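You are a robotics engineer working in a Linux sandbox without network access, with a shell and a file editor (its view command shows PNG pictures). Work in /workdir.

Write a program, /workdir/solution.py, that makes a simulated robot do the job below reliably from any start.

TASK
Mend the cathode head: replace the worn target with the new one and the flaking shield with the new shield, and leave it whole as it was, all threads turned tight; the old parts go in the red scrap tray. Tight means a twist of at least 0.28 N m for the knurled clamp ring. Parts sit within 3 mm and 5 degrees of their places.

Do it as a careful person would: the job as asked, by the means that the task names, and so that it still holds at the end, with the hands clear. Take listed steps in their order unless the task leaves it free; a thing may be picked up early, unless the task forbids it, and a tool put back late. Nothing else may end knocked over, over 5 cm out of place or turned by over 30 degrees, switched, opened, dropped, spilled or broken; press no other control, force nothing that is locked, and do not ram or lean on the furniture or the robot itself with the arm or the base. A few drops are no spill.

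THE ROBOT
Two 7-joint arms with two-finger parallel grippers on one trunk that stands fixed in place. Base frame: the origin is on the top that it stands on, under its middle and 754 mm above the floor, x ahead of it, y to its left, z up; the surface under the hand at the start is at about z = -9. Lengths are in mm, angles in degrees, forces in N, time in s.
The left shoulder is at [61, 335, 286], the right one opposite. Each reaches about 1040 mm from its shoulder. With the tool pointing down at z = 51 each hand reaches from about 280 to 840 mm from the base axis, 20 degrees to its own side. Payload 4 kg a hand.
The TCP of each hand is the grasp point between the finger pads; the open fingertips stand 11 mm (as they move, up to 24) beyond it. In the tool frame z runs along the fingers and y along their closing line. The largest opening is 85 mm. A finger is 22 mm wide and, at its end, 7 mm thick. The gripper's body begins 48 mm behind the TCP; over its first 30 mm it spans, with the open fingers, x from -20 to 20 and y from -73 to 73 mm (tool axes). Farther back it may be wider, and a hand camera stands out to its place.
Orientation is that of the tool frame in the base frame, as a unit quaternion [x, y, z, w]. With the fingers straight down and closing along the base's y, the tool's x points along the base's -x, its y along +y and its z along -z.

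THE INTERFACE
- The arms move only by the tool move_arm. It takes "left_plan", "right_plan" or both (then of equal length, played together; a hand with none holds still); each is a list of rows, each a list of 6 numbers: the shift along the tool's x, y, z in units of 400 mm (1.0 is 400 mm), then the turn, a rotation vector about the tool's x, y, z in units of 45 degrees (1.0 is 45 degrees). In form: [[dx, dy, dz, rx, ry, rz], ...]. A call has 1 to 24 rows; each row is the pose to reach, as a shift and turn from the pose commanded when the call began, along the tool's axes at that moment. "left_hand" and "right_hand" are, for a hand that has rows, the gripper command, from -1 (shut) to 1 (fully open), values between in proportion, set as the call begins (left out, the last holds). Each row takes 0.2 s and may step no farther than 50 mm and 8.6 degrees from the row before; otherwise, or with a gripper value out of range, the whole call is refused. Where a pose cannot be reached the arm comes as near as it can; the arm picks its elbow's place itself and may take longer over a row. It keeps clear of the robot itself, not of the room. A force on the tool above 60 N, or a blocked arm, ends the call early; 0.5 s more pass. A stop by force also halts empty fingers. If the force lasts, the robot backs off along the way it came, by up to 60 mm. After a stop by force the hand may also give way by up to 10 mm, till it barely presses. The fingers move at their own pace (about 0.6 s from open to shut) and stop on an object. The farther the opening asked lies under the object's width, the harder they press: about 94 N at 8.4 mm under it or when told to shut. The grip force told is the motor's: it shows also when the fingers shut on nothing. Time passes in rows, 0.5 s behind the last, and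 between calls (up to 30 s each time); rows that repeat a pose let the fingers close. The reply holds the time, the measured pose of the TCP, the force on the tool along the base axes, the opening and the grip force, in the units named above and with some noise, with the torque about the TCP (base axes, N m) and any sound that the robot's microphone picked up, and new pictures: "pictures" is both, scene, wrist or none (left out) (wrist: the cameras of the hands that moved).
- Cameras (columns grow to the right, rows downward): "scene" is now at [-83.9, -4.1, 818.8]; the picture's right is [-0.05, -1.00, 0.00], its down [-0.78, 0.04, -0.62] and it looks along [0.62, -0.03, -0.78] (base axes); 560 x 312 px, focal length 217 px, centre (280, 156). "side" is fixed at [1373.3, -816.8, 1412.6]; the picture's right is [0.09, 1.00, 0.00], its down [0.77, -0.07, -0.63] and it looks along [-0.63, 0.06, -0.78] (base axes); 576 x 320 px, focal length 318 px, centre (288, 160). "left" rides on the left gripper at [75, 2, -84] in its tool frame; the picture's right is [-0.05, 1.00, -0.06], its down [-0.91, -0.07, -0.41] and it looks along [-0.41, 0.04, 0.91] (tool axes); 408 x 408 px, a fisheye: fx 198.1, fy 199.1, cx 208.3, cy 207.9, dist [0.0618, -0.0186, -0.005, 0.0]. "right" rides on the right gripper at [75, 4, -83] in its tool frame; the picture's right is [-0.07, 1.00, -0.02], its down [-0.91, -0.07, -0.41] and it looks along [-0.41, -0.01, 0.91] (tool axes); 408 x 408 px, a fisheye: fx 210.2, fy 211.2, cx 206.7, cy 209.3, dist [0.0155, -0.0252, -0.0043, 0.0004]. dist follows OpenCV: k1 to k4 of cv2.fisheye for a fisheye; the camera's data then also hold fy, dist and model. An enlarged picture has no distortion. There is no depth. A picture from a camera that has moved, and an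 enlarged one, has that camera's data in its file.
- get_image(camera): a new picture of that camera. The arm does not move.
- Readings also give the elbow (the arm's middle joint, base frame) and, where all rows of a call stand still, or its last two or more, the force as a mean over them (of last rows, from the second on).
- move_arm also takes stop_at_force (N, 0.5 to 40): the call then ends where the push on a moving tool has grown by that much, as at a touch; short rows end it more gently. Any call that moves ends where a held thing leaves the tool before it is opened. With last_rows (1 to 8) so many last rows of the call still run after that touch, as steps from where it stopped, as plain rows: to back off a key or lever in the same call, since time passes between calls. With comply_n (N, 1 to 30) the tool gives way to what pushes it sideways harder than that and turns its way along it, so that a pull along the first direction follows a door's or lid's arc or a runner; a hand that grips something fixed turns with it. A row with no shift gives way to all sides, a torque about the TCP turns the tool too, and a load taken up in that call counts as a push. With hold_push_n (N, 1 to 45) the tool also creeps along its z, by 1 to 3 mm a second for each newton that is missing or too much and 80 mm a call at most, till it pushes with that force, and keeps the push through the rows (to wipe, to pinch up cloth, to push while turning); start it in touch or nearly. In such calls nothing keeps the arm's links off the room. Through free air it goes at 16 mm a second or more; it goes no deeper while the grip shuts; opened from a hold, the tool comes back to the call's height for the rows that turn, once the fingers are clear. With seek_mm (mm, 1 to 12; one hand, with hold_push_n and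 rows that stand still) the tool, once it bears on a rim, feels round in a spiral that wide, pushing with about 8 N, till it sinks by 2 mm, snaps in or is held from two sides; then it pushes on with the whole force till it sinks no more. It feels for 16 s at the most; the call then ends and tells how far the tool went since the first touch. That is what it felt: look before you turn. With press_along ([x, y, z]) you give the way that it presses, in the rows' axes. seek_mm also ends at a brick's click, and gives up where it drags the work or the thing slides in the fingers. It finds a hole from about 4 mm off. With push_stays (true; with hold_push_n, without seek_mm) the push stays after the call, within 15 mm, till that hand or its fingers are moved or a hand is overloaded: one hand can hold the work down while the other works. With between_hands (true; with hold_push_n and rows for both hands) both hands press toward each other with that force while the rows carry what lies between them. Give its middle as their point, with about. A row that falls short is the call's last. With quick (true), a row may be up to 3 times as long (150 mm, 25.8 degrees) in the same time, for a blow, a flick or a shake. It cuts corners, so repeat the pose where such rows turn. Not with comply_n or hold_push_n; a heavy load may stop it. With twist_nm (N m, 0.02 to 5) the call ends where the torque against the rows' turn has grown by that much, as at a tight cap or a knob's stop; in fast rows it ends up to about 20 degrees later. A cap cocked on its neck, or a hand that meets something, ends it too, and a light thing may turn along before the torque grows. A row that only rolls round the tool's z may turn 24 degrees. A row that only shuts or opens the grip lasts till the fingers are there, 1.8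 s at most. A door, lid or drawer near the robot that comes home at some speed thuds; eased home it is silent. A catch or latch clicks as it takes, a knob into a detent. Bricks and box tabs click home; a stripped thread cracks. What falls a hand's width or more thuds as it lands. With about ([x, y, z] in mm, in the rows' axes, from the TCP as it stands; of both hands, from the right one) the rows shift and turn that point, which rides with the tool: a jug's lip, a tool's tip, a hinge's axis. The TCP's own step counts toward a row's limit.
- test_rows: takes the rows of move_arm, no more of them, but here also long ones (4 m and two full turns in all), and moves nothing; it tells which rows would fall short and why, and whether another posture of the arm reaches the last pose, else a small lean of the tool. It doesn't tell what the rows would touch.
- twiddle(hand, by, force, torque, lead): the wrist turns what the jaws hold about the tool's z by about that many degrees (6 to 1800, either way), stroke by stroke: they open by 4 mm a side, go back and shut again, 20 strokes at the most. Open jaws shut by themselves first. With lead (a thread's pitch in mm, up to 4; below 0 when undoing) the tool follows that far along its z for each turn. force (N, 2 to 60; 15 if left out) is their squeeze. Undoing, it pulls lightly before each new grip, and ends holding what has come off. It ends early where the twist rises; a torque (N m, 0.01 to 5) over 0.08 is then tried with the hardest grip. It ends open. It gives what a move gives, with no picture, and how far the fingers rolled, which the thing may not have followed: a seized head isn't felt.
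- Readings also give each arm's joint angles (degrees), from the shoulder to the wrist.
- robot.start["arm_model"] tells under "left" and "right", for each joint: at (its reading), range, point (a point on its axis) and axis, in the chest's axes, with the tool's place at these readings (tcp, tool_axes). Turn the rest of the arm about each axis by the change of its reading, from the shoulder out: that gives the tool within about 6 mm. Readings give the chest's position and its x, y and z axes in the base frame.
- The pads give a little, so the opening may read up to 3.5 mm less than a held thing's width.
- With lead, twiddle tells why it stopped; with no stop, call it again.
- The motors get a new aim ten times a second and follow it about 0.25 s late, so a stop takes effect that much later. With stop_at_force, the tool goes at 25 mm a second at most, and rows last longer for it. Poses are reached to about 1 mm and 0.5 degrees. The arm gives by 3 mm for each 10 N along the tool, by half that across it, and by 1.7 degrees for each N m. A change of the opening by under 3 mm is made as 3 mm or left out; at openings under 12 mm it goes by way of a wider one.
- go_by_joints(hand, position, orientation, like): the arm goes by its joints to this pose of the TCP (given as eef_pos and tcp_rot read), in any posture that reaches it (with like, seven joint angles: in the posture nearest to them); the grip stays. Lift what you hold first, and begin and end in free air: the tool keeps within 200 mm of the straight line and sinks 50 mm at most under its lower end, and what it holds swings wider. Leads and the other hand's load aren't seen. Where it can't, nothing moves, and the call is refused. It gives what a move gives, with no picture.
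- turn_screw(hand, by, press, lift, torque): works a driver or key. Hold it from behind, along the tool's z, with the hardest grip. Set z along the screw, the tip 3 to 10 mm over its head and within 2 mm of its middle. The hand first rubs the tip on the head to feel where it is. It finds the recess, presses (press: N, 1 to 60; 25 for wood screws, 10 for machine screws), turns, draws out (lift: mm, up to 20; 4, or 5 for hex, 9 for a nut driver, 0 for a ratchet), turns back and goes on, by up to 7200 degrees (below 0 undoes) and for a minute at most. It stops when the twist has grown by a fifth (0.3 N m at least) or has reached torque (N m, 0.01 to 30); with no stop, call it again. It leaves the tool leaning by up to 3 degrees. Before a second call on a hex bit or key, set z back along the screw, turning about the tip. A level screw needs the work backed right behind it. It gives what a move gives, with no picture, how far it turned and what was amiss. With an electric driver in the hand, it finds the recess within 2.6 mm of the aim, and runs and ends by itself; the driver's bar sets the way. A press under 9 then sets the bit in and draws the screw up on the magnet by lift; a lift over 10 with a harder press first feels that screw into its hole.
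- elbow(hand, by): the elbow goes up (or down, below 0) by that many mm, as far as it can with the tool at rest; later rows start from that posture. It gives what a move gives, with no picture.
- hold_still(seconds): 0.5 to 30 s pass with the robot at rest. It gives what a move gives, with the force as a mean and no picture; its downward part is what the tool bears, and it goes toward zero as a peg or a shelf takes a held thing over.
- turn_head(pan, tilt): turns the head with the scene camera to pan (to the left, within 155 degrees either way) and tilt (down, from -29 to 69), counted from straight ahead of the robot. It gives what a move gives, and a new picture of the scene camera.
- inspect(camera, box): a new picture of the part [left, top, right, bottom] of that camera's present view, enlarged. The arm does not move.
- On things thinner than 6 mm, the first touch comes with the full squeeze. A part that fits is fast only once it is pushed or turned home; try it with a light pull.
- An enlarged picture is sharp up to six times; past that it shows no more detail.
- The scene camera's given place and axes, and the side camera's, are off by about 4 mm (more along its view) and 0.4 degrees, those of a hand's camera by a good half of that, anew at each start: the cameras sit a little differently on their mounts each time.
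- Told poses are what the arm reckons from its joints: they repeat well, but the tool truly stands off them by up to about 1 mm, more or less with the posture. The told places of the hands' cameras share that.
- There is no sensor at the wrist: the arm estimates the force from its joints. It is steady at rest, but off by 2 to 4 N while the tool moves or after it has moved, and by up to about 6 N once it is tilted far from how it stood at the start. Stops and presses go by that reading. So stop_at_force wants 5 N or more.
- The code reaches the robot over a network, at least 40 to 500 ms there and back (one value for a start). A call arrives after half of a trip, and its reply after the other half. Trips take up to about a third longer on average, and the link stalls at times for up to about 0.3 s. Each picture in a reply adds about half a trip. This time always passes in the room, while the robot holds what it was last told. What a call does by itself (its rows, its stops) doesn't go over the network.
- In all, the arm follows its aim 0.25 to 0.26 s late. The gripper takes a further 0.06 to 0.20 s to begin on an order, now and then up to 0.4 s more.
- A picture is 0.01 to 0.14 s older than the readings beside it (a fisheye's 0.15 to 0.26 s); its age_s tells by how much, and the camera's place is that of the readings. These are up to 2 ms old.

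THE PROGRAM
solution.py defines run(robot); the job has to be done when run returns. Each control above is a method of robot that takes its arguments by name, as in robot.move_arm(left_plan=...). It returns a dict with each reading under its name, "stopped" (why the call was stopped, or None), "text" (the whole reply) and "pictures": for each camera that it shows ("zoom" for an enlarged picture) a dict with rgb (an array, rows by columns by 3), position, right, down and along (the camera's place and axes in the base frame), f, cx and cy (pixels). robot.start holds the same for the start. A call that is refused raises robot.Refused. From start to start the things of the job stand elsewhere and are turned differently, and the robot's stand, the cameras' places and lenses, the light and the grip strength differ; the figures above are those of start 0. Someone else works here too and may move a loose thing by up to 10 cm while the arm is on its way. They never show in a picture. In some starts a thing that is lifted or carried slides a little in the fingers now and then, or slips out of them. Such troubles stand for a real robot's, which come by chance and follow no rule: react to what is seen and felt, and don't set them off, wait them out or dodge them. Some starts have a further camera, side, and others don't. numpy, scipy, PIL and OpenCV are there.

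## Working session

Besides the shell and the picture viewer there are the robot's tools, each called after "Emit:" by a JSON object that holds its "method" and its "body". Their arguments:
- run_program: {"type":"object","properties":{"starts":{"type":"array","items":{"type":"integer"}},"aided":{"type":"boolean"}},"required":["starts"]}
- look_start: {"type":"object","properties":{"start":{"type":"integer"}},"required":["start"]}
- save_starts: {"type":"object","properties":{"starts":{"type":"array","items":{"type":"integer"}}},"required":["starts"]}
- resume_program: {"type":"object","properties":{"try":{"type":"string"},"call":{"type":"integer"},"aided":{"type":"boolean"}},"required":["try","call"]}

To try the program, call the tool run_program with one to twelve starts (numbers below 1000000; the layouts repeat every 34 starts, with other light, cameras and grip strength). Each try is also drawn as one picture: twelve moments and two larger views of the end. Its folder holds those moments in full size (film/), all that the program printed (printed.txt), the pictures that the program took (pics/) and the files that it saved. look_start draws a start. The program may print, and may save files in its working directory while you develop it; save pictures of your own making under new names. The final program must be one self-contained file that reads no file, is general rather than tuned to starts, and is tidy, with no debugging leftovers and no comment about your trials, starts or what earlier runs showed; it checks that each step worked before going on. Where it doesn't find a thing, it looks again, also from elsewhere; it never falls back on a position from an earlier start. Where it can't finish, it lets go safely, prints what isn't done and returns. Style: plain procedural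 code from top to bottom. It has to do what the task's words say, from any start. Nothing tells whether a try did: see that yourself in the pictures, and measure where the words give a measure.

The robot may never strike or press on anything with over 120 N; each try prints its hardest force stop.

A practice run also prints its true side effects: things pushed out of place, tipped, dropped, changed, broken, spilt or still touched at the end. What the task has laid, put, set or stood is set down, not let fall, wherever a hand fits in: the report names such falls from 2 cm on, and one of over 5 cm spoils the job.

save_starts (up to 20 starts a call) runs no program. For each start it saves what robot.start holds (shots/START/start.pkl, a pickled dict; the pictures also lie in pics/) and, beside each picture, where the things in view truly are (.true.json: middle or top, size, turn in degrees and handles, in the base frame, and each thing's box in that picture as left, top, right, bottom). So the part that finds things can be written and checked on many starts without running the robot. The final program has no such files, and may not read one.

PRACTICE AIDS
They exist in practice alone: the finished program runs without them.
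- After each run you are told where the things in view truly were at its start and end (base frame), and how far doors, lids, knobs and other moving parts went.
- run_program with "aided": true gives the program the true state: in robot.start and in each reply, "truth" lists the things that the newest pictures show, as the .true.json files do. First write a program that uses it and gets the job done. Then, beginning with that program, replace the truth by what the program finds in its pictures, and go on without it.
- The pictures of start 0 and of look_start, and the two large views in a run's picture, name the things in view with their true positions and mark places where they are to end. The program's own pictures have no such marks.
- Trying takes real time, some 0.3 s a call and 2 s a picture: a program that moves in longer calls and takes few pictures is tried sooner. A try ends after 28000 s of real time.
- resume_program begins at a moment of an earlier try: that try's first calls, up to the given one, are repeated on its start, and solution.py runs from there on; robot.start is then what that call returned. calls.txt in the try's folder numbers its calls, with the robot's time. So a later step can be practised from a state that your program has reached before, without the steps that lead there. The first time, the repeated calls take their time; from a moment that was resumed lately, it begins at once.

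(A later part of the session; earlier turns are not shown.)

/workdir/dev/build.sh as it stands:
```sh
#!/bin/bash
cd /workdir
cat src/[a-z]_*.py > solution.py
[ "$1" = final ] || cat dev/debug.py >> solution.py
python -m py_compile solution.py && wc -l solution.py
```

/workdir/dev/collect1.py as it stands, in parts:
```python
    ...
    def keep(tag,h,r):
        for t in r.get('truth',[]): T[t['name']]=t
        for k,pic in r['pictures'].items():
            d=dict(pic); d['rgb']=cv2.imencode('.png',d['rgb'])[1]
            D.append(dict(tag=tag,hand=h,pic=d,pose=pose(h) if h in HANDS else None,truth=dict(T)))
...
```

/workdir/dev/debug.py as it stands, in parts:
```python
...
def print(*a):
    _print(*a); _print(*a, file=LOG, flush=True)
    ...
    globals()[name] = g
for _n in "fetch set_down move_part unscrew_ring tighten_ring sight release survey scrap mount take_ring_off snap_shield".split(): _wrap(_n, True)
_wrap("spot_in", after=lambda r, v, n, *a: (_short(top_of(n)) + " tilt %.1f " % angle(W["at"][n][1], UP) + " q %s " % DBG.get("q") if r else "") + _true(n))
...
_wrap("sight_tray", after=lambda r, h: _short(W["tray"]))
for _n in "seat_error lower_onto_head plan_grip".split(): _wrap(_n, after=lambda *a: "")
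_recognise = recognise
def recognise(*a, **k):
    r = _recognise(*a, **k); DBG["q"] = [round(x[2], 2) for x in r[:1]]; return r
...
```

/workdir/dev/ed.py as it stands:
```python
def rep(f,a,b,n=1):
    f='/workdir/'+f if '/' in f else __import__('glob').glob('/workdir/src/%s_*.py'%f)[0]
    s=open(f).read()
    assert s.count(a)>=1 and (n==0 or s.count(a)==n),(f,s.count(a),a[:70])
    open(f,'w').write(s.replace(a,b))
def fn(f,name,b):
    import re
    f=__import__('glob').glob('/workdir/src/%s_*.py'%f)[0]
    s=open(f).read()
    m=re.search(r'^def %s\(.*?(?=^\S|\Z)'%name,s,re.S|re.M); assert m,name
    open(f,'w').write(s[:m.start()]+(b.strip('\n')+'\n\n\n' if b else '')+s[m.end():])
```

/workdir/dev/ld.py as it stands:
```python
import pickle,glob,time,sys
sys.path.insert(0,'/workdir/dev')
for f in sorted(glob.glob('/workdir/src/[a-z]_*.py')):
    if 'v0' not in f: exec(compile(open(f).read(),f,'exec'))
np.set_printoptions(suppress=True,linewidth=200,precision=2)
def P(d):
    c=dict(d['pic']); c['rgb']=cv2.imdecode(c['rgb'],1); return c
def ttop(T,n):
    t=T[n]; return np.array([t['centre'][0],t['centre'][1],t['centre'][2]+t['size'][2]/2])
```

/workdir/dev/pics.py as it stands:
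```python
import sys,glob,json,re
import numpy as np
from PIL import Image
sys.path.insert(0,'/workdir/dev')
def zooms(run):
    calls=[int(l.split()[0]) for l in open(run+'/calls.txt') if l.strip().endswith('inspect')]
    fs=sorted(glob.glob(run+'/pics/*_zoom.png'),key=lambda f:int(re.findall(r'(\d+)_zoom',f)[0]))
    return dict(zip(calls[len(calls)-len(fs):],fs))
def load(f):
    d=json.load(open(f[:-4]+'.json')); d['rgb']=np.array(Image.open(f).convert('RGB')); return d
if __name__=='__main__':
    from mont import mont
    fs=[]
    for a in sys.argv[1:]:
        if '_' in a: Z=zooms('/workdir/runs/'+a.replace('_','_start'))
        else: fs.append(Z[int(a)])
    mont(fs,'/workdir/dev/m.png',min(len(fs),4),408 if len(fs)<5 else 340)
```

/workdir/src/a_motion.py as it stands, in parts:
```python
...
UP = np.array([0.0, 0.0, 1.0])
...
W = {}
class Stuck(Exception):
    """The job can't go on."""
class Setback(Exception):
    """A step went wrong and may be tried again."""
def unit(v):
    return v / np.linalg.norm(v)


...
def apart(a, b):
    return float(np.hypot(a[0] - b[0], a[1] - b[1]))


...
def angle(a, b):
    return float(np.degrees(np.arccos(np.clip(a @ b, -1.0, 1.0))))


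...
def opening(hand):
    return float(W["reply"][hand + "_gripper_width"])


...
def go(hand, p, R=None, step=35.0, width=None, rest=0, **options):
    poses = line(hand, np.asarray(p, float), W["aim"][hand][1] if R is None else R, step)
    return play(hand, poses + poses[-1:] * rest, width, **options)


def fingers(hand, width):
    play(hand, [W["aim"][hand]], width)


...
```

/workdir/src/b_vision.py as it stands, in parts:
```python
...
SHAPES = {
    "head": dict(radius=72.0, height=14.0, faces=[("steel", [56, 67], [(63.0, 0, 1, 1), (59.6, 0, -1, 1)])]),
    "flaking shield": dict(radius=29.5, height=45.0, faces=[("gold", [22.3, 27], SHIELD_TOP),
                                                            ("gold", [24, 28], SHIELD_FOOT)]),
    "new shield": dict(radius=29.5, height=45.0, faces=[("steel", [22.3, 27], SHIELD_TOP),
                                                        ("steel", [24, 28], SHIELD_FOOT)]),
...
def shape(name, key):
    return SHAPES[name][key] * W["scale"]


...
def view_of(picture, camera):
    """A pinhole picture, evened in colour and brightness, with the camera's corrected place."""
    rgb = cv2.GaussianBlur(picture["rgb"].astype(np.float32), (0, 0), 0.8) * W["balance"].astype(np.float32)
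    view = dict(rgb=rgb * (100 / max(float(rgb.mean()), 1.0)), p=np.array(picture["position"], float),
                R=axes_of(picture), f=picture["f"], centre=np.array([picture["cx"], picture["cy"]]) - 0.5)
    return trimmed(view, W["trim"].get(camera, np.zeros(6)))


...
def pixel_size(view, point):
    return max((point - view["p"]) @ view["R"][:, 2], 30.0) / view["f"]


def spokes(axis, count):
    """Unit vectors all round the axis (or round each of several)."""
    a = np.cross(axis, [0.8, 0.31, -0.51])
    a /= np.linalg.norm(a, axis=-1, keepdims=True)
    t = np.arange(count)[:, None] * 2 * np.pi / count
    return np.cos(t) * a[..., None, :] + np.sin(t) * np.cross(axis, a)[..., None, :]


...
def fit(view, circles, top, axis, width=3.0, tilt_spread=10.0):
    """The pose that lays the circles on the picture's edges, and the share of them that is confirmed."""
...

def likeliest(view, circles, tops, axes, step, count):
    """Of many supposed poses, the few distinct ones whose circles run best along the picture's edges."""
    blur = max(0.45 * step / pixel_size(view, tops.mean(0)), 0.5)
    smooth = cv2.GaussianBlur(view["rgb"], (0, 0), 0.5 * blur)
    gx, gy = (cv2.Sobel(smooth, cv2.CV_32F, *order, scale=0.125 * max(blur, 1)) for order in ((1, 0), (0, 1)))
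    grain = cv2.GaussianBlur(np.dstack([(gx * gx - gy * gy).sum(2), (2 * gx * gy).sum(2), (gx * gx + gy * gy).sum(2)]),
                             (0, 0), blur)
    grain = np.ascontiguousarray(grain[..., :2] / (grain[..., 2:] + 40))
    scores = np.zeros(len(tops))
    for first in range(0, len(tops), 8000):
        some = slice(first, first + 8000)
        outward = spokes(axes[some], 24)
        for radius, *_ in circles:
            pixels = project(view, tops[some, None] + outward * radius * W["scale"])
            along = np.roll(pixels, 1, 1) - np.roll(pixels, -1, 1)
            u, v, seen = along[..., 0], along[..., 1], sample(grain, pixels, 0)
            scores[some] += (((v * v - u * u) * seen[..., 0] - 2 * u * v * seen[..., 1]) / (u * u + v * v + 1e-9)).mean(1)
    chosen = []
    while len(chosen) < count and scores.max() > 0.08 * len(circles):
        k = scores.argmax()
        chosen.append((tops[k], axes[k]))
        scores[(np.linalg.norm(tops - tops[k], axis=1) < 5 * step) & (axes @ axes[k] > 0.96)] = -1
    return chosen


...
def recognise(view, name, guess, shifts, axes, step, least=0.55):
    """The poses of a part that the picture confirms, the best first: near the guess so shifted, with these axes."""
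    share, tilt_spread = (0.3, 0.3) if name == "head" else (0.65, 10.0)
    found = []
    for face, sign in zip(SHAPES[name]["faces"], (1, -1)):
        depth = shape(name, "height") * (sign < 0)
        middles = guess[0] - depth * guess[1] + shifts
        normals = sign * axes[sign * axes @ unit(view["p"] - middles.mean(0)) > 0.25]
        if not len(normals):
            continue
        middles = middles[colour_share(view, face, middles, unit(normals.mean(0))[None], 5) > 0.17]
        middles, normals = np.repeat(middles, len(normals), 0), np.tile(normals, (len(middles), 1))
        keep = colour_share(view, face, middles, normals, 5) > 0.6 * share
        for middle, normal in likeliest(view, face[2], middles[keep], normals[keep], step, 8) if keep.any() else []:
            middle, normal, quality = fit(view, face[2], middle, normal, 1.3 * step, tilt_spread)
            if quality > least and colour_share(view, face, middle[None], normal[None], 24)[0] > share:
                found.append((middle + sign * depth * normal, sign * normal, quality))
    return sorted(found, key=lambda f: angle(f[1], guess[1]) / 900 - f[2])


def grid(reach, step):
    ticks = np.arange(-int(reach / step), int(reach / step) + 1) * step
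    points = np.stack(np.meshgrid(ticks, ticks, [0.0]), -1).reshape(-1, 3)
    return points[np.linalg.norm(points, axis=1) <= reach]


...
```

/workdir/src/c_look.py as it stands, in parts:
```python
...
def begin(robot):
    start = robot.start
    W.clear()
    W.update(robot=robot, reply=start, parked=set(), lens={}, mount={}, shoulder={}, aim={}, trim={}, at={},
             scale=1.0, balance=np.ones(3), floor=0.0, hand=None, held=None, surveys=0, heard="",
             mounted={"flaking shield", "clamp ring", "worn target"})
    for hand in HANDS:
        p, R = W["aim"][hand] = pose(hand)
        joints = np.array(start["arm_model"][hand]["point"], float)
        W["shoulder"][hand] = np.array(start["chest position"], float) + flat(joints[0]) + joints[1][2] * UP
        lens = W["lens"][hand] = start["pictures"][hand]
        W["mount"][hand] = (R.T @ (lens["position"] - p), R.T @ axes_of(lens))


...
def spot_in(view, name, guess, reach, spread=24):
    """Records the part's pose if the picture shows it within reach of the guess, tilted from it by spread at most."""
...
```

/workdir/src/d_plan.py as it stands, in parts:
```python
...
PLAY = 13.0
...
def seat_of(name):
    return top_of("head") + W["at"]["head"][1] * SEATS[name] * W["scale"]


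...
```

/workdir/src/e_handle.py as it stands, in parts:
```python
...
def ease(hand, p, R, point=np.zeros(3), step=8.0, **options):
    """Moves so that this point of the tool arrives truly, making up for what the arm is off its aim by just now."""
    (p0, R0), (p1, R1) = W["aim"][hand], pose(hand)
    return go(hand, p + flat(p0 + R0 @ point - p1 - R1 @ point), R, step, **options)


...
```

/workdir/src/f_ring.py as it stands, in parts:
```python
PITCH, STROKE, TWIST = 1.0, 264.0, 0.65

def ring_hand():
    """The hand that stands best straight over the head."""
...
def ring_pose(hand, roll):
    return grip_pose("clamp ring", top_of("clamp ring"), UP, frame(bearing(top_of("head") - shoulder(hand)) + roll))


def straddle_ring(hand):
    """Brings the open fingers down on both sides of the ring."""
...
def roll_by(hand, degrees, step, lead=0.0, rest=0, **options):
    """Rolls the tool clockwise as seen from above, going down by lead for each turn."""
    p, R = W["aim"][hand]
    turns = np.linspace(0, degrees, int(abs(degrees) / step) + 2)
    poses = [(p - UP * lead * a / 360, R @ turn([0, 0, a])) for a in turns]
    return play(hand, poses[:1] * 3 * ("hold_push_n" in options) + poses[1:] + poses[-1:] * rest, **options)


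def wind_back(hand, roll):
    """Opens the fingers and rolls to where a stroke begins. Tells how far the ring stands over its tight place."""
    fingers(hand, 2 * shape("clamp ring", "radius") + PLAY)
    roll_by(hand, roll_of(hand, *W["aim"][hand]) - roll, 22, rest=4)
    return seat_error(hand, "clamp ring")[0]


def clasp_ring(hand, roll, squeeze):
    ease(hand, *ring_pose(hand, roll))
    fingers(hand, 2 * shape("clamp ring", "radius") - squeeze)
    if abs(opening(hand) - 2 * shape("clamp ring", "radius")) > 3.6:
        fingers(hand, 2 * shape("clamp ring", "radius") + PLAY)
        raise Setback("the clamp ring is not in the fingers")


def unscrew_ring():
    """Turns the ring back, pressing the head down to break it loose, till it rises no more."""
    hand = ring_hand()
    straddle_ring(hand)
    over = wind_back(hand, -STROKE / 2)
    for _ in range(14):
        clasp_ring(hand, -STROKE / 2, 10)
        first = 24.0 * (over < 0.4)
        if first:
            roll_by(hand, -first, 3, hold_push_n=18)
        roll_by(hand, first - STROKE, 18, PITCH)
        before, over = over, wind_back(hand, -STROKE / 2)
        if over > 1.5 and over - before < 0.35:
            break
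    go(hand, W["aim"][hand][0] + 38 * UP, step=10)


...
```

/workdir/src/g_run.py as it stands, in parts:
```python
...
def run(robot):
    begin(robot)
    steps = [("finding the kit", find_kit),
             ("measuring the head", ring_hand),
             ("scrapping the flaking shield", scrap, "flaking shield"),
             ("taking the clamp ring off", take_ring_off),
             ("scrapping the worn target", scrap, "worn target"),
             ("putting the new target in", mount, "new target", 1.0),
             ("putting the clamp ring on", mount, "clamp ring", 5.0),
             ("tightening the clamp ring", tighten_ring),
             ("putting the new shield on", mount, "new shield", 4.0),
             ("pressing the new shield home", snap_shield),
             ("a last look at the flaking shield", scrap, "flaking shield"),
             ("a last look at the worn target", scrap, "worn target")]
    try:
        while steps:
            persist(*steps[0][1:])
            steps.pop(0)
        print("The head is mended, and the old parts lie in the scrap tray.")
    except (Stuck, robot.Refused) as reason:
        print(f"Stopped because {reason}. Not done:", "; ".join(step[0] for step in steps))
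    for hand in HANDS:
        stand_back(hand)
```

Emit:
{"method": "resume_program", "body": {"try": "018_start2", "call": 242, "aided": true}}

```text
start 2: the program ran to its end; ended at 521 s after 47 calls; force stops 0; side effects: none; picture: runs/020_start2/film.png
truly, at the start (base frame, mm): cathode head middle [719.0, 97.0, 20.0], turned -9.0 degrees; new target middle [460.0, 63.0, 5.0], turned -89.0 degrees; knurled clamp ring middle [719.0, 97.0, 41.0], turned -9.0 degrees; new shield middle [531.0, -62.0, 21.0], turned -32.0 degrees; worn target middle [719.0, 97.0, 44.0], turned -9.0 degrees; flaking shield middle [719.0, 97.0, 35.0], turned -9.0 degrees; scrap tray top [921.0, 92.0, 4.0], turned -165.0 degrees; sputter leaflet middle [646.0, 358.0, 118.0], turned 8.0 degrees; sputter head kit board middle [700.0, 104.0, -4.0], turned 9.0 degrees; blue lab t-shirt middle [208.0, -31.0, 36.0], its own corners (two of the hem, then the upper outer ends) [[299.0, -8.0, -4.0], [200.0, -51.0, -6.0], [267.0, 109.0, 4.0], [285.0, -79.0, -7.0]], the middle of its top edge [93.0, -16.0, -3.0], 12% lying open
truly, at the end (base frame, mm): cathode head middle [720.0, 96.0, 20.0], turned -27.0 degrees; new target middle [720.0, 96.0, 44.0], turned -93.0 degrees; knurled clamp ring middle [720.0, 96.0, 41.0], turned 120.0 degrees; new shield middle [531.0, -62.0, 21.0], turned -32.0 degrees; worn target middle [877.0, 100.0, 9.0], turned -21.0 degrees; flaking shield middle [954.0, 90.0, 25.0], turned -4.0 degrees; scrap tray top [922.0, 92.0, 4.0], turned -165.0 degrees; sputter head kit board middle [700.0, 104.0, -4.0], turned 9.0 degrees; red scrap tray middle [922.0, 92.0, 10.0], turned -165.0 degrees; sputter leaflet middle [646.0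, 358.0, 118.0], turned 8.0 degrees
back roll 60.1 z 58.1 T 0.15 F [-0.1, 0.6, -0.6] ring 139.0 head -9.0 
shut roll 48.1 z 58.2 T 0.14 F [0.3, 4.3, 1.2] ring 139.0 head -9.0 
push roll 48.1 z 58.2 T 0.18 F [0.0, 3.5, 2.7] ring 139.0 head -9.0 
turn roll 48.0 z 58.2 T 1.01 F [1.2, 1.6, 3.3] ring 138.0 head -9.0 
turn roll 46.2 z 58.2 T 0.83 F [1.2, 1.6, 3.5] ring 137.0 head -10.0 
turn roll 44.7 z 58.2 T 0.8 F [2.3, 2.8, 3.8] ring 135.0 head -12.0 
turn roll 43.3 z 58.2 T 1.06 F [1.9, 0.3, 2.3] ring 134.0 head -13.0 
turn roll 41.7 z 58.2 T 0.84 F [1.0, 0.6, 2.3] ring 132.0 head -15.0 
turn roll 40.4 z 58.0 T 0.8 F [0.8, 0.6, 2.7] ring 131.0 head -16.0 
turn roll 38.7 z 58.0 T 0.88 F [0.6, 0.1, 2.9] ring 130.0 head -18.0 
turn roll 37.4 z 58.0 T 0.82 F [-0.7, 0.8, 2.8] ring 128.0 head -19.0 
turn roll 36.1 z 58.0 T 0.98 F [0.0, 1.8, 2.4] ring 127.0 head -20.0 
turn roll 34.5 z 58.0 T 0.86 F [0.2, 1.3, 1.8] ring 126.0 head -22.0 
turn roll 32.5 z 58.0 T 0.8 F [0.5, 0.8, 2.7] ring 124.0 head -23.0 
turn roll 31.2 z 58.0 T 0.84 F [-1.1, 2.3, 2.7] ring 123.0 head -24.0 
turn roll 29.8 z 58.0 T 0.97 F [1.0, 0.8, 2.8] ring 121.0 head -26.0 
turn roll 28.6 z 58.0 T 1.1 F [0.1, 1.3, 2.7] ring 120.0 head -27.0 
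open roll 27.0 z 56.6 T 0.16 F [0.4, 1.8, -0.6] ring 120.0 head -27.0
```

```bash
cd /workdir && cat > dev/t5.py <<'E'
import sys; sys.path.insert(0,'dev')
from ld import *
import ld, re
from pics import zooms, load
run='runs/018_start0'; Z=zooms(run); S=pickle.load(open(run+'/snaps.pkl','rb')); W.update(S[182])
for c in (190,196,205,214,223,229,235):
    view=view_of(load(Z[c]),'right'); spot_in(view,'head',W['at']['head'],14)
    place=seat_of('clamp ring'); circles=SHAPES['clamp ring']['faces'][0][2]
    t=time.time()
    out=[fit(view,circles,place+z*UP,W['at']['head'][1],1.0) for z in np.arange(0,5.1,1.0)]
    print(c,' '.join('(%.2f %.2f %.1f q%.2f)'%(f[0][2]-place[2],apart(f[0],place),angle(f[1],UP),f[2]) for f in out),'%.2f'%(time.time()-t))
E
python dev/t5.py
```

```text
190 (1.45 0.96 2.1 q0.29) (1.74 0.37 4.9 q0.55) (2.61 0.05 0.0 q0.93) (2.61 0.05 0.1 q0.93) (2.62 0.03 0.0 q0.93) (3.93 0.60 2.6 q0.19) 0.05
196 (1.13 1.57 0.6 q0.33) (2.45 0.03 0.1 q0.92) (2.45 0.03 0.1 q0.93) (2.43 0.03 0.1 q0.93) (2.49 0.04 0.1 q0.93) (3.58 0.55 1.2 q0.19) 0.05
205 (1.56 1.49 2.1 q0.29) (2.47 0.07 0.0 q0.93) (2.48 0.06 0.0 q0.93) (2.49 0.04 0.0 q0.94) (2.47 0.06 0.0 q0.93) (4.86 0.34 1.2 q0.19) 0.05
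214 (1.27 1.33 0.9 q0.32) (2.44 0.05 0.1 q0.93) (2.43 0.05 0.1 q0.94) (2.42 0.06 0.1 q0.93) (2.43 0.05 0.1 q0.93) (2.51 0.98 4.8 q0.38) 0.05
223 (1.29 1.42 1.0 q0.31) (2.46 0.09 0.0 q0.94) (2.45 0.11 0.0 q0.94) (2.46 0.09 0.0 q0.94) (2.47 0.09 0.0 q0.95) (3.25 0.26 4.0 q0.48) 0.05
229 (0.92 1.22 2.5 q0.17) (1.72 0.07 0.1 q0.93) (1.72 0.07 0.1 q0.94) (1.71 0.08 0.1 q0.94) (3.18 0.67 2.1 q0.19) (3.99 0.34 1.6 q0.19) 0.05
235 (1.00 0.05 0.0 q0.92) (1.00 0.04 0.0 q0.92) (1.00 0.04 0.0 q0.93) (3.42 0.71 0.8 q0.15) (3.73 0.38 1.6 q0.16) (5.76 0.54 0.5 q0.27) 0.05
```

```bash
cd /workdir && python - <<'E'
import sys; sys.path.insert(0,'dev')
from ed import *
rep('b','''def likeliest(view''','''def polish(view, circles, fitted, usual, tilt_spread):
    """A middling fit may have caught on a neighbouring edge: the best of it and of fine fits begun all round it."""
    top, axis, quality = fitted
    if not 0.28 < quality < 0.85:
        return fitted
    sight = unit(top - view["p"])
    nudges = np.vstack([0 * UP, spokes(sight, 4), 2 * sight, -2 * sight]) * max(1.0, 2 * pixel_size(view, top))
    start = usual if angle(axis, usual) < 20 else axis
    return max([fitted] + [fit(view, circles, top + nudge, start, 1.0, tilt_spread) for nudge in nudges], key=lambda f: f[2])


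def likeliest(view''')
rep('b','''        for middle, normal in likeliest(view, face[2], middles[keep], normals[keep], step, 8) if keep.any() else []:
            middle, normal, quality = fit(view, face[2], middle, normal, 1.3 * step, tilt_spread)
            if quality''','''        starts = likeliest(view, face[2], middles[keep], normals[keep], step, 8) if keep.any() else []
        fits = sorted((fit(view, face[2], *start, 1.3 * step, tilt_spread) for start in starts), key=lambda f: -f[2])
        if name != "head":
            fits[:3] = [polish(view, face[2], fitted, sign * guess[1], tilt_spread) for fitted in fits[:3]]
        for middle, normal, quality in fits:
            if quality''')
rep('b','''    sight = unit(top - view["p"])
    nudges = np.vstack([0 * UP, spokes(sight, 4), 2 * sight, -2 * sight])''','''    ray = unit(top - view["p"])
    nudges = np.vstack([0 * UP, spokes(ray, 4), 2 * ray, -2 * ray])''')
E
cat >> dev/t5.py <<'E'
    t=time.time(); shifts=np.vstack([grid(6, 1.5) + z * UP for z in (0, 4, 8, 12)])
    out=recognise(view,'clamp ring',(place,UP),shifts,UP[None],2.0,0.1)
    print('   rec',' '.join('(%.2f %.2f %.1f q%.2f)'%(f[0][2]-place[2],apart(f[0],place),angle(f[1],UP),f[2]) for f in out),'%.2f'%(time.time()-t))
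E
python dev/t5.py | grep rec
```

```text
   rec (2.62 0.03 0.1 q0.93) (10.69 7.22 4.9 q0.43) 0.20
   rec (2.45 0.03 0.0 q0.93) (10.34 6.88 4.5 q0.47) 0.15
   rec (2.45 0.07 0.0 q0.93) (10.46 7.24 5.2 q0.45) 0.20
   rec (2.45 0.04 0.0 q0.94) (10.61 7.22 5.5 q0.42) 0.21
   rec (2.46 0.09 0.0 q0.95) (10.74 7.27 4.9 q0.46) 0.20
   rec (1.71 0.08 0.1 q0.94) (9.73 8.57 4.4 q0.42) 0.09
   rec (1.00 0.05 0.0 q0.92) 0.15
```

```bash
cd /workdir && python - <<'E'
import sys; sys.path.insert(0,'dev')
from ed import *
rep('f','PITCH, STROKE, TWIST = 1.0, 264.0, 0.65','''# The thread's pitch in mm, a stroke in degrees, the twist that is aimed at and the least that counts as tight in N m.
PITCH, STROKE, TWIST, TIGHT = 1.0, 264.0, 0.65, 0.42''')
fn('f','clasp_ring','''
def clasp_ring(hand, roll, squeeze):
    """Shuts the fingers on the ring. Tells how hard this grip can press the head down without sliding."""
    ease(hand, *ring_pose(hand, roll))
    fingers(hand, 2 * shape("clamp ring", "radius") - squeeze)
    if abs(opening(hand) - 2 * shape("clamp ring", "radius")) > 3.6:
        fingers(hand, 2 * shape("clamp ring", "radius") + PLAY)
        raise Setback("the clamp ring is not in the fingers")
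    return float(np.clip(0.3 * W["reply"][hand + "_grip_force"], 7, 20))
''')
rep('f','''        clasp_ring(hand, -STROKE / 2, 10)
''','''        push = clasp_ring(hand, -STROKE / 2, 10)
''')
rep('f','hold_push_n=18','hold_push_n=push')
fn('f','tighten_ring','''
def twist_borne(hand, push):
    """Strains the clasped ring a little farther and lets go. The torque drops by the twist that the ring bore."""
    go(hand, W["aim"][hand][0] - 0.3 * push * UP, step=3)
    roll_by(hand, 1.7, 1, rest=2, lag=12)
    strained = W["reply"][hand + "_torque"][2]
    fingers(hand, 2 * shape("clamp ring", "radius") + PLAY)
    return strained - W["reply"][hand + "_torque"][2]


def tighten_ring():
    """Runs the ring down till it stops, then twists it slowly, with the head pressed down, till it is tight."""
    hand, down = ring_hand(), False
    straddle_ring(hand)
    for _ in range(18):
        over = wind_back(hand, STROKE / 2)
        if down and over < 0.6:
            push = clasp_ring(hand, STROKE / 2, 12)
            roll_by(hand, 20, 1, hold_push_n=push, twist_nm=TWIST)
            W["twist"] = twist_borne(hand, push)
            down = W["twist"] > 0.12
            if W["twist"] > TIGHT:
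                break
        else:
            push = clasp_ring(hand, STROKE / 2, 5)
            down = roll_by(hand, STROKE, 13.5, PITCH, hold_push_n=push, twist_nm=0.35) or over < 0.6
    go(hand, W["aim"][hand][0] + 42 * UP, step=10)
    if over > 0.6:
        raise Stuck("the clamp ring does not run down its thread")
''')
rep('c','surveys=0, heard="",','surveys=0, heard="", twist=0.0,')
rep('g','''        print("The head is mended, and the old parts lie in the scrap tray.")
''','''        print(f"The new parts are on and the old ones in the tray. The clamp ring bore {W['twist']:.2f} N m.")
        if W["twist"] <= TIGHT:
            print("Not done for sure: tightening the clamp ring")
''')
rep('dev/debug.py','"seat_error lower_onto_head plan_grip"','"seat_error lower_onto_head plan_grip twist_borne"')
E
grep -n "aim" src/a_motion.py
```

```text
134:    poses = rows_through(W["aim"][hand], poses)
137:        p0, R0 = W["aim"][hand]
144:        W["aim"][hand] = (p1, R1) if arrived and not reply["stopped"] and "hold_push_n" not in options else (p, R)
152:    p0, R0 = start or W["aim"][hand]
165:    poses = line(hand, np.asarray(p, float), W["aim"][hand][1] if R is None else R, step)
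170:    play(hand, [W["aim"][hand]], width)
187:        W["aim"][hand] = (p, R) if np.linalg.norm(pose(hand)[0] - p) < 3 else pose(hand)
```

```bash
cd /workdir && python - <<'E'
import sys; sys.path.insert(0,'dev')
from ed import *
rep('f','0.3 * push * UP, step=3)','0.3 * push * UP, step=3, lag=12)')
E
dev/build.sh
```

```text
1295 solution.py
```

Emit:
{"method": "run_program", "body": {"starts": [21,23,25,26,27,28,29,30,31,32,38,39], "aided": true}}

```text
start 21: the program ran to its end; ended at 289 s after 158 calls; force stops 0; side effects: none; picture: runs/021_start21/film.png
truly, at the start (base frame, mm): cathode head middle [694.0, 159.0, 18.0], turned 40.0 degrees; new target middle [542.0, 9.0, 4.0], turned -87.0 degrees; knurled clamp ring middle [694.0, 159.0, 39.0], turned 148.0 degrees; new shield middle [651.0, -19.0, 17.0], turned 35.0 degrees; worn target middle [694.0, 159.0, 41.0], turned 40.0 degrees; flaking shield middle [694.0, 159.0, 33.0], turned 40.0 degrees; scrap tray top [878.0, 122.0, 3.0], turned -171.0 degrees; sputter leaflet middle [641.0, 400.0, 114.0], turned 11.0 degrees; blue lab t-shirt middle [198.0, -10.0, 35.0], its own corners (two of the hem, then the upper outer ends) [[288.0, 15.0, -5.0], [191.0, -31.0, -7.0], [253.0, 131.0, 3.0], [276.0, -56.0, -8.0]], the middle of its top edge [83.0, 1.0, -4.0], 12% lying open; sputter head kit board middle [687.0, 149.0, -5.0], turned 10.0 degrees
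truly, at the end (base frame, mm): cathode head middle [698.0, 158.0, 18.0], turned 32.0 degrees; new target middle [542.0, 9.0, 4.0], turned -87.0 degrees; knurled clamp ring middle [698.0, 158.0, 39.0], turned 140.0 degrees; new shield middle [651.0, -20.0, 17.0], turned 35.0 degrees; worn target middle [698.0, 157.0, 41.0], turned 32.0 degrees; flaking shield middle [698.0, 158.0, 33.0], turned 41.0 degrees; scrap tray top [878.0, 122.0, 3.0], turned -171.0 degrees
Trying again: the flaking shield still holds on to the head
Trying again: the flaking shield still holds on to the head
Trying again: the flaking shield still holds on to the head
Trying again: the flaking shield still holds on to the head
Trying again: the flaking shield still holds on to the head
Trying again: the flaking shield still holds on to the head
Stopped because the flaking shield still holds on to the head. Not done: scrapping the flaking shield; taking the clamp ring off; scrapping the worn target; putting the new target in; putting the clamp ring on; tightening the clamp ring; putting the new shield on; pressing the new shield home; a last look at the flaking shield; a last look at the worn target

start 23: the program ran to its end; ended at 553 s after 270 calls; force stops 0; side effects: none; picture: runs/021_start23/film.png
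truly, at the start (base frame, mm): cathode head middle [717.0, 50.0, 27.0], turned 0.0 degrees; new target middle [501.0, -38.0, 10.0], turned -18.0 degrees; new shield middle [624.0, -95.0, 29.0], turned 38.0 degrees; worn target middle [717.0, 50.0, 53.0], turned 0.0 degrees; flaking shield middle [717.0, 50.0, 44.0], turned 0.0 degrees; scrap tray top [936.0, 4.0, 8.0], turned 178.0 degrees; sputter leaflet middle [718.0, 310.0, 130.0], turned 1.0 degrees; blue lab t-shirt middle [217.0, -21.0, 40.0], its own corners (two of the hem, then the upper outer ends) [[311.0, -11.0, 0.0], [207.0, -40.0, -2.0], [295.0, 109.0, 8.0], [287.0, -80.0, -2.0]], the middle of its top edge [106.0, 9.0, 1.0], 12% lying open; sputter head kit board middle [723.0, 46.0, 1.0], turned 1.0 degrees
truly, at the end (base frame, mm): cathode head middle [718.0, 50.0, 27.0], turned 0.0 degrees; new target middle [718.0, 50.0, 53.0], turned -1.0 degrees; knurled clamp ring middle [718.0, 50.0, 51.0], turned -39.0 degrees; new shield middle [718.0, 50.0, 44.0], turned 52.0 degrees; worn target middle [894.0, 24.0, 14.0], turned 4.0 degrees; flaking shield middle [965.0, -4.0, 32.0], turned 3.0 degrees; scrap tray top [936.0, 4.0, 8.0], turned 178.0 degrees
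Trying again: the clamp ring is not in the fingers
The new parts are on and the old ones in the tray. The clamp ring bore 0.82 N m.

start 25: the program ran to its end; ended at 570 s after 276 calls; force stops 0; side effects: none; picture: runs/021_start25/film.png
truly, at the start (base frame, mm): cathode head middle [676.0, -93.0, 20.0], turned -5.0 degrees; new target middle [555.0, -136.0, 5.0], turned -88.0 degrees; knurled clamp ring middle [676.0, -93.0, 40.0], turned -5.0 degrees; new shield middle [453.0, -169.0, 21.0], turned 67.0 degrees; worn target middle [676.0, -93.0, 42.0], turned -5.0 degrees; flaking shield middle [676.0, -93.0, 34.0], turned -5.0 degrees; scrap tray top [865.0, -190.0, 4.0], turned 175.0 degrees; sputter leaflet middle [732.0, 153.0, 133.0], turned -11.0 degrees; blue lab t-shirt middle [171.0, -63.0, 36.0], its own corners (two of the hem, then the upper outer ends) [[265.0, -73.0, -4.0], [157.0, -79.0, -6.0], [276.0, 48.0, 4.0], [227.0, -135.0, -6.0]], the middle of its top edge [69.0, -9.0, -3.0], 12% lying open; sputter head kit board middle [679.0, -107.0, -4.0], turned -11.0 degrees
truly, at the end (base frame, mm): cathode head middle [677.0, -93.0, 20.0], turned -7.0 degrees; new target middle [677.0, -93.0, 42.0], turned -95.0 degrees; knurled clamp ring middle [677.0, -93.0, 40.0], turned 35.0 degrees; new shield middle [677.0, -93.0, 34.0], turned 66.0 degrees; worn target middle [818.0, -210.0, 9.0], turned -62.0 degrees; flaking shield middle [905.0, -204.0, 25.0], turned -18.0 degrees; scrap tray top [866.0, -190.0, 4.0], turned 175.0 degrees
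Trying again: the new target is not in the fingers
The new parts are on and the old ones in the tray. The clamp ring bore 0.70 N m.

start 26: the program ran to its end; ended at 524 s after 272 calls; force stops 0; side effects: none; picture: runs/021_start26/film.png
truly, at the start (base frame, mm): cathode head middle [410.0, -268.0, 28.0], turned -73.0 degrees; new target middle [260.0, -168.0, 13.0], turned -88.0 degrees; knurled clamp ring middle [410.0, -268.0, 49.0], turned -73.0 degrees; new shield middle [205.0, -122.0, 29.0], turned -59.0 degrees; worn target middle [410.0, -268.0, 51.0], turned -73.0 degrees; flaking shield middle [410.0, -268.0, 43.0], turned -73.0 degrees; scrap tray top [499.0, -480.0, 11.0], turned 120.0 degrees; red scrap tray middle [499.0, -480.0, 17.0], turned 120.0 degrees; sputter leaflet middle [645.0, -91.0, 139.0], turned -60.0 degrees; sputter head kit board middle [432.0, -254.0, 3.0], turned -60.0 degrees
truly, at the end (base frame, mm): cathode head middle [411.0, -269.0, 28.0], turned -73.0 degrees; new target middle [411.0, -269.0, 51.0], turned -57.0 degrees; knurled clamp ring middle [411.0, -269.0, 49.0], turned -178.0 degrees; new shield middle [411.0, -269.0, 43.0], turned -107.0 degrees; worn target middle [450.0, -441.0, 16.0], turned -98.0 degrees; flaking shield middle [536.0, -517.0, 33.0], turned -104.0 degrees; scrap tray top [497.0, -475.0, 11.0], turned 120.0 degrees
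Trying again: the clamp ring is not in the fingers
The new parts are on and the old ones in the tray. The clamp ring bore 0.72 N m.

start 27: the program ran to its end; ended at 641 s after 344 calls; force stops 0; side effects: none; picture: runs/021_start27/film.png
truly, at the start (base frame, mm): cathode head middle [686.0, 234.0, 20.0], turned 7.0 degrees; new target middle [662.0, 95.0, 6.0], turned -129.0 degrees; knurled clamp ring middle [686.0, 234.0, 41.0], turned -85.0 degrees; new shield middle [562.0, 18.0, 21.0], turned -178.0 degrees; worn target middle [686.0, 234.0, 43.0], turned 7.0 degrees; flaking shield middle [686.0, 234.0, 35.0], turned 7.0 degrees; scrap tray top [890.0, 192.0, 4.0], turned -177.0 degrees; sputter leaflet middle [622.0, 466.0, 129.0], turned 13.0 degrees; sputter head kit board middle [663.0, 196.0, -3.0], turned 14.0 degrees; blue lab t-shirt middle [186.0, 16.0, 37.0], its own corners (two of the hem, then the upper outer ends) [[275.0, 46.0, -3.0], [180.0, -5.0, -5.0], [232.0, 160.0, 5.0], [267.0, -25.0, -6.0]], the middle of its top edge [71.0, 20.0, -2.0], 12% lying open
truly, at the end (base frame, mm): cathode head middle [687.0, 234.0, 20.0], turned 4.0 degrees; new target middle [687.0, 234.0, 43.0], turned -120.0 degrees; knurled clamp ring middle [687.0, 234.0, 41.0], turned 135.0 degrees; new shield middle [687.0, 234.0, 35.0], turned -155.0 degrees; worn target middle [849.0, 218.0, 10.0], turned 52.0 degrees; flaking shield middle [923.0, 174.0, 25.0], turned -9.0 degrees; scrap tray top [891.0, 192.0, 4.0], turned -178.0 degrees
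The new parts are on and the old ones in the tray. The clamp ring bore 0.48 N m.

start 28: the program ran to its end; ended at 462 s after 254 calls; force stops 0; side effects: none; picture: runs/021_start28/film.png
truly, at the start (base frame, mm): cathode head middle [670.0, 171.0, 29.0], turned 25.0 degrees; new target middle [495.0, 10.0, 13.0], turned 112.0 degrees; knurled clamp ring middle [670.0, 171.0, 51.0], turned 25.0 degrees; new shield middle [603.0, 17.0, 30.0], turned 107.0 degrees; worn target middle [670.0, 171.0, 54.0], turned 25.0 degrees; flaking shield middle [670.0, 171.0, 45.0], turned 25.0 degrees; scrap tray top [904.0, 162.0, 12.0], turned -170.0 degrees; blue lab t-shirt middle [182.0, 15.0, 43.0], its own corners (two of the hem, then the upper outer ends) [[272.0, 41.0, 3.0], [175.0, -6.0, 1.0], [236.0, 157.0, 11.0], [261.0, -30.0, 1.0]], the middle of its top edge [67.0, 25.0, 4.0], 12% lying open; sputter leaflet middle [605.0, 422.0, 130.0], turned 12.0 degrees
truly, at the end (base frame, mm): cathode head middle [671.0, 171.0, 29.0], turned 25.0 degrees; new target middle [671.0, 171.0, 54.0], turned 121.0 degrees; knurled clamp ring middle [671.0, 171.0, 51.0], turned 91.0 degrees; new shield middle [671.0, 171.0, 45.0], turned 122.0 degrees; worn target middle [861.0, 180.0, 17.0], turned 75.0 degrees; flaking shield middle [938.0, 163.0, 35.0], turned 31.0 degrees; scrap tray top [905.0, 162.0, 12.0], turned -170.0 degrees
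The new parts are on and the old ones in the tray. The clamp ring bore 0.85 N m.

start 29: the program ran to its end; ended at 897 s after 344 calls; force stops 0; side effects: none; picture: runs/021_start29/film.png
truly, at the start (base frame, mm): cathode head middle [726.0, -120.0, 23.0], turned -6.0 degrees; new target middle [471.0, -220.0, 6.0], turned -28.0 degrees; knurled clamp ring middle [726.0, -120.0, 46.0], turned -6.0 degrees; new shield middle [493.0, -137.0, 24.0], turned 40.0 degrees; worn target middle [726.0, -120.0, 49.0], turned -6.0 degrees; flaking shield middle [726.0, -120.0, 40.0], turned -6.0 degrees; scrap tray top [889.0, -234.0, 4.0], turned 54.0 degrees; sputter leaflet middle [779.0, 115.0, 130.0], turned -15.0 degrees; sputter head kit board middle [696.0, -142.0, -4.0], turned -14.0 degrees; blue lab t-shirt middle [190.0, -76.0, 36.0], its own corners (two of the hem, then the upper outer ends) [[283.0, -90.0, -4.0], [176.0, -92.0, -6.0], [299.0, 30.0, 4.0], [243.0, -150.0, -7.0]], the middle of its top edge [91.0, -18.0, -3.0], 12% lying open
truly, at the end (base frame, mm): cathode head middle [727.0, -120.0, 23.0], turned -6.0 degrees; new target middle [728.0, -120.0, 49.0], turned -45.0 degrees; knurled clamp ring middle [727.0, -120.0, 46.0], turned 150.0 degrees; new shield middle [559.0, -194.0, 32.0], turned 123.0 degrees; worn target middle [845.0, -256.0, 10.0], turned -18.0 degrees; flaking shield middle [916.0, -218.0, 29.0], turned -16.0 degrees; scrap tray top [889.0, -235.0, 4.0], turned 55.0 degrees
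Trying again: the new target does not sit in its place
Stopped because the new shield is nowhere to be seen. Not done: putting the new shield on; pressing the new shield home; a last look at the flaking shield; a last look at the worn target

start 30: the program ran to its end; ended at 540 s after 274 calls; force stops 0; side effects: none; picture: runs/021_start30/film.png
truly, at the start (base frame, mm): cathode head middle [709.0, -40.0, 22.0], turned 34.0 degrees; new target middle [548.0, -109.0, 7.0], turned -4.0 degrees; new shield middle [479.0, -113.0, 23.0], turned 136.0 degrees; worn target middle [709.0, -40.0, 45.0], turned 34.0 degrees; flaking shield middle [709.0, -40.0, 36.0], turned 34.0 degrees; scrap tray top [928.0, -88.0, 6.0], turned 178.0 degrees; sputter leaflet middle [727.0, 235.0, 121.0], turned -3.0 degrees; blue lab t-shirt middle [203.0, -56.0, 38.0], its own corners (two of the hem, then the upper outer ends) [[297.0, -53.0, -2.0], [191.0, -74.0, -4.0], [291.0, 68.0, 6.0], [268.0, -120.0, -4.0]], the middle of its top edge [94.0, -17.0, -1.0], 12% lying open
truly, at the end (base frame, mm): cathode head middle [710.0, -40.0, 22.0], turned -65.0 degrees; new target middle [710.0, -40.0, 45.0], turned -3.0 degrees; knurled clamp ring middle [710.0, -40.0, 42.0], turned -102.0 degrees; new shield middle [710.0, -40.0, 36.0], turned 134.0 degrees; worn target middle [877.0, -110.0, 11.0], turned -118.0 degrees; flaking shield middle [966.0, -80.0, 27.0], turned 40.0 degrees; scrap tray top [928.0, -88.0, 6.0], turned 178.0 degrees
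Trying again: the clamp ring is not in the fingers
The new parts are on and the old ones in the tray. The clamp ring bore 0.86 N m.

start 31: the program ran to its end; ended at 525 s after 270 calls; force stops 0; side effects: none; picture: runs/021_start31/film.png
truly, at the start (base frame, mm): cathode head middle [713.0, 41.0, 24.0], turned 16.0 degrees; new target middle [462.0, 60.0, 8.0], turned -166.0 degrees; knurled clamp ring middle [713.0, 41.0, 46.0], turned 16.0 degrees; new shield middle [659.0, -73.0, 25.0], turned -58.0 degrees; worn target middle [713.0, 41.0, 49.0], turned 16.0 degrees; flaking shield middle [713.0, 41.0, 40.0], turned 16.0 degrees; scrap tray top [917.0, 42.0, 6.0], turned 177.0 degrees; blue lab t-shirt middle [200.0, -26.0, 39.0], its own corners (two of the hem, then the upper outer ends) [[292.0, -11.0, -2.0], [190.0, -46.0, -4.0], [270.0, 108.0, 7.0], [273.0, -81.0, -4.0]], the middle of its top edge [87.0, -3.0, 0.0], 12% lying open; sputter leaflet middle [679.0, 335.0, 130.0], turned 5.0 degrees; sputter head kit board middle [700.0, 71.0, -1.0], turned 5.0 degrees
truly, at the end (base frame, mm): cathode head middle [714.0, 41.0, 24.0], turned 16.0 degrees; new target middle [714.0, 40.0, 49.0], turned -156.0 degrees; knurled clamp ring middle [714.0, 41.0, 46.0], turned 20.0 degrees; new shield middle [714.0, 41.0, 40.0], turned -47.0 degrees; worn target middle [878.0, 68.0, 12.0], turned 68.0 degrees; flaking shield middle [952.0, 33.0, 29.0], turned 21.0 degrees; scrap tray top [918.0, 42.0, 6.0], turned 177.0 degrees
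Trying again: the flaking shield could not be made out from close by
The new parts are on and the old ones in the tray. The clamp ring bore 0.75 N m.

start 32: the program ran to its end; ended at 563 s after 247 calls; force stops 0; side effects: none; picture: runs/021_start32/film.png
truly, at the start (base frame, mm): cathode head middle [664.0, 95.0, 20.0], turned 18.0 degrees; new target middle [536.0, 33.0, 4.0], turned -156.0 degrees; knurled clamp ring middle [664.0, 95.0, 44.0], turned 18.0 degrees; new shield middle [476.0, -17.0, 22.0], turned -48.0 degrees; worn target middle [664.0, 95.0, 47.0], turned 18.0 degrees; flaking shield middle [664.0, 95.0, 37.0], turned 18.0 degrees; scrap tray top [885.0, 100.0, 2.0], turned -178.0 degrees; sputter leaflet middle [597.0, 376.0, 126.0], turned 8.0 degrees; blue lab t-shirt middle [184.0, -2.0, 34.0], its own corners (two of the hem, then the upper outer ends) [[276.0, 18.0, -6.0], [176.0, -22.0, -8.0], [246.0, 136.0, 2.0], [260.0, -52.0, -9.0]], the middle of its top edge [70.0, 15.0, -5.0], 12% lying open; sputter head kit board middle [678.0, 122.0, -6.0], turned 8.0 degrees
truly, at the end (base frame, mm): cathode head middle [665.0, 95.0, 20.0], turned 17.0 degrees; new target middle [665.0, 95.0, 47.0], turned -175.0 degrees; knurled clamp ring middle [665.0, 95.0, 44.0], turned -17.0 degrees; new shield middle [665.0, 95.0, 37.0], turned -29.0 degrees; worn target middle [841.0, 118.0, 8.0], turned 68.0 degrees; flaking shield middle [917.0, 92.0, 26.0], turned 24.0 degrees; scrap tray top [886.0, 100.0, 2.0], turned -178.0 degrees
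The new parts are on and the old ones in the tray. The clamp ring bore 0.84 N m.

start 38: the program ran to its end; ended at 334 s after 160 calls; force stops 0; side effects: none; picture: runs/021_start38/film.png
truly, at the start (base frame, mm): cathode head middle [368.0, -174.0, 24.0], turned -78.0 degrees; new target middle [262.0, -22.0, 10.0], turned -180.0 degrees; knurled clamp ring middle [368.0, -174.0, 46.0], turned 65.0 degrees; new shield middle [182.0, -15.0, 23.0], turned 179.0 degrees; worn target middle [368.0, -174.0, 48.0], turned -78.0 degrees; flaking shield middle [368.0, -174.0, 39.0], turned -78.0 degrees; scrap tray top [348.0, -396.0, 9.0], turned 111.0 degrees; sputter head kit board middle [372.0, -179.0, 1.0], turned -81.0 degrees; sputter leaflet middle [640.0, -118.0, 134.0], turned -81.0 degrees; red scrap tray middle [348.0, -396.0, 14.0], turned 111.0 degrees; blue lab t-shirt middle [238.0, 313.0, 41.0], its own corners (two of the hem, then the upper outer ends) [[260.0, 222.0, 1.0], [218.0, 321.0, -1.0], [378.0, 253.0, 9.0], [190.0, 236.0, -2.0]], the middle of its top edge [253.0, 427.0, 2.0], 12% lying open
truly, at the end (base frame, mm): cathode head middle [373.0, -184.0, 24.0], turned -74.0 degrees; new target middle [262.0, -22.0, 10.0], turned -180.0 degrees; knurled clamp ring middle [373.0, -184.0, 46.0], turned 69.0 degrees; new shield middle [181.0, -15.0, 23.0], turned 179.0 degrees; worn target middle [373.0, -183.0, 48.0], turned -74.0 degrees; flaking shield middle [373.0, -184.0, 39.0], turned -74.0 degrees; scrap tray top [348.0, -396.0, 9.0], turned 111.0 degrees
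Trying again: the flaking shield still holds on to the head
Trying again: the flaking shield still holds on to the head
Trying again: the flaking shield still holds on to the head
Trying again: the flaking shield still holds on to the head
Trying again: the flaking shield still holds on to the head
Trying again: the flaking shield still holds on to the head
Stopped because the flaking shield still holds on to the head. Not done: scrapping the flaking shield; taking the clamp ring off; scrapping the worn target; putting the new target in; putting the clamp ring on; tightening the clamp ring; putting the new shield on; pressing the new shield home; a last look at the flaking shield; a last look at the worn target

start 39: the program ran to its end; ended at 489 s after 253 calls; force stops 0; side effects: none; picture: runs/021_start39/film.png
truly, at the start (base frame, mm): cathode head middle [667.0, 119.0, 21.0], turned -3.0 degrees; new target middle [477.0, -35.0, 3.0], turned -160.0 degrees; knurled clamp ring middle [667.0, 119.0, 44.0], turned -102.0 degrees; new shield middle [553.0, 53.0, 22.0], turned -13.0 degrees; worn target middle [667.0, 119.0, 46.0], turned -3.0 degrees; flaking shield middle [667.0, 119.0, 37.0], turned -3.0 degrees; scrap tray top [860.0, 163.0, 3.0], turned -159.0 degrees; sputter leaflet middle [586.0, 421.0, 125.0], turned 15.0 degrees; sputter head kit board middle [650.0, 157.0, -5.0], turned 14.0 degrees; blue lab t-shirt middle [177.0, -3.0, 35.0], its own corners (two of the hem, then the upper outer ends) [[267.0, 25.0, -5.0], [171.0, -24.0, -7.0], [228.0, 140.0, 3.0], [257.0, -46.0, -7.0]], the middle of its top edge [62.0, 5.0, -4.0], 12% lying open
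truly, at the end (base frame, mm): cathode head middle [668.0, 119.0, 21.0], turned -3.0 degrees; new target middle [668.0, 119.0, 46.0], turned 178.0 degrees; knurled clamp ring middle [668.0, 119.0, 43.0], turned 168.0 degrees; new shield middle [668.0, 119.0, 37.0], turned -10.0 degrees; worn target middle [814.0, 167.0, 9.0], turned 63.0 degrees; flaking shield middle [889.0, 173.0, 26.0], turned 5.0 degrees; scrap tray top [860.0, 163.0, 3.0], turned -159.0 degrees
The new parts are on and the old ones in the tray. The clamp ring bore 0.66 N m.
```

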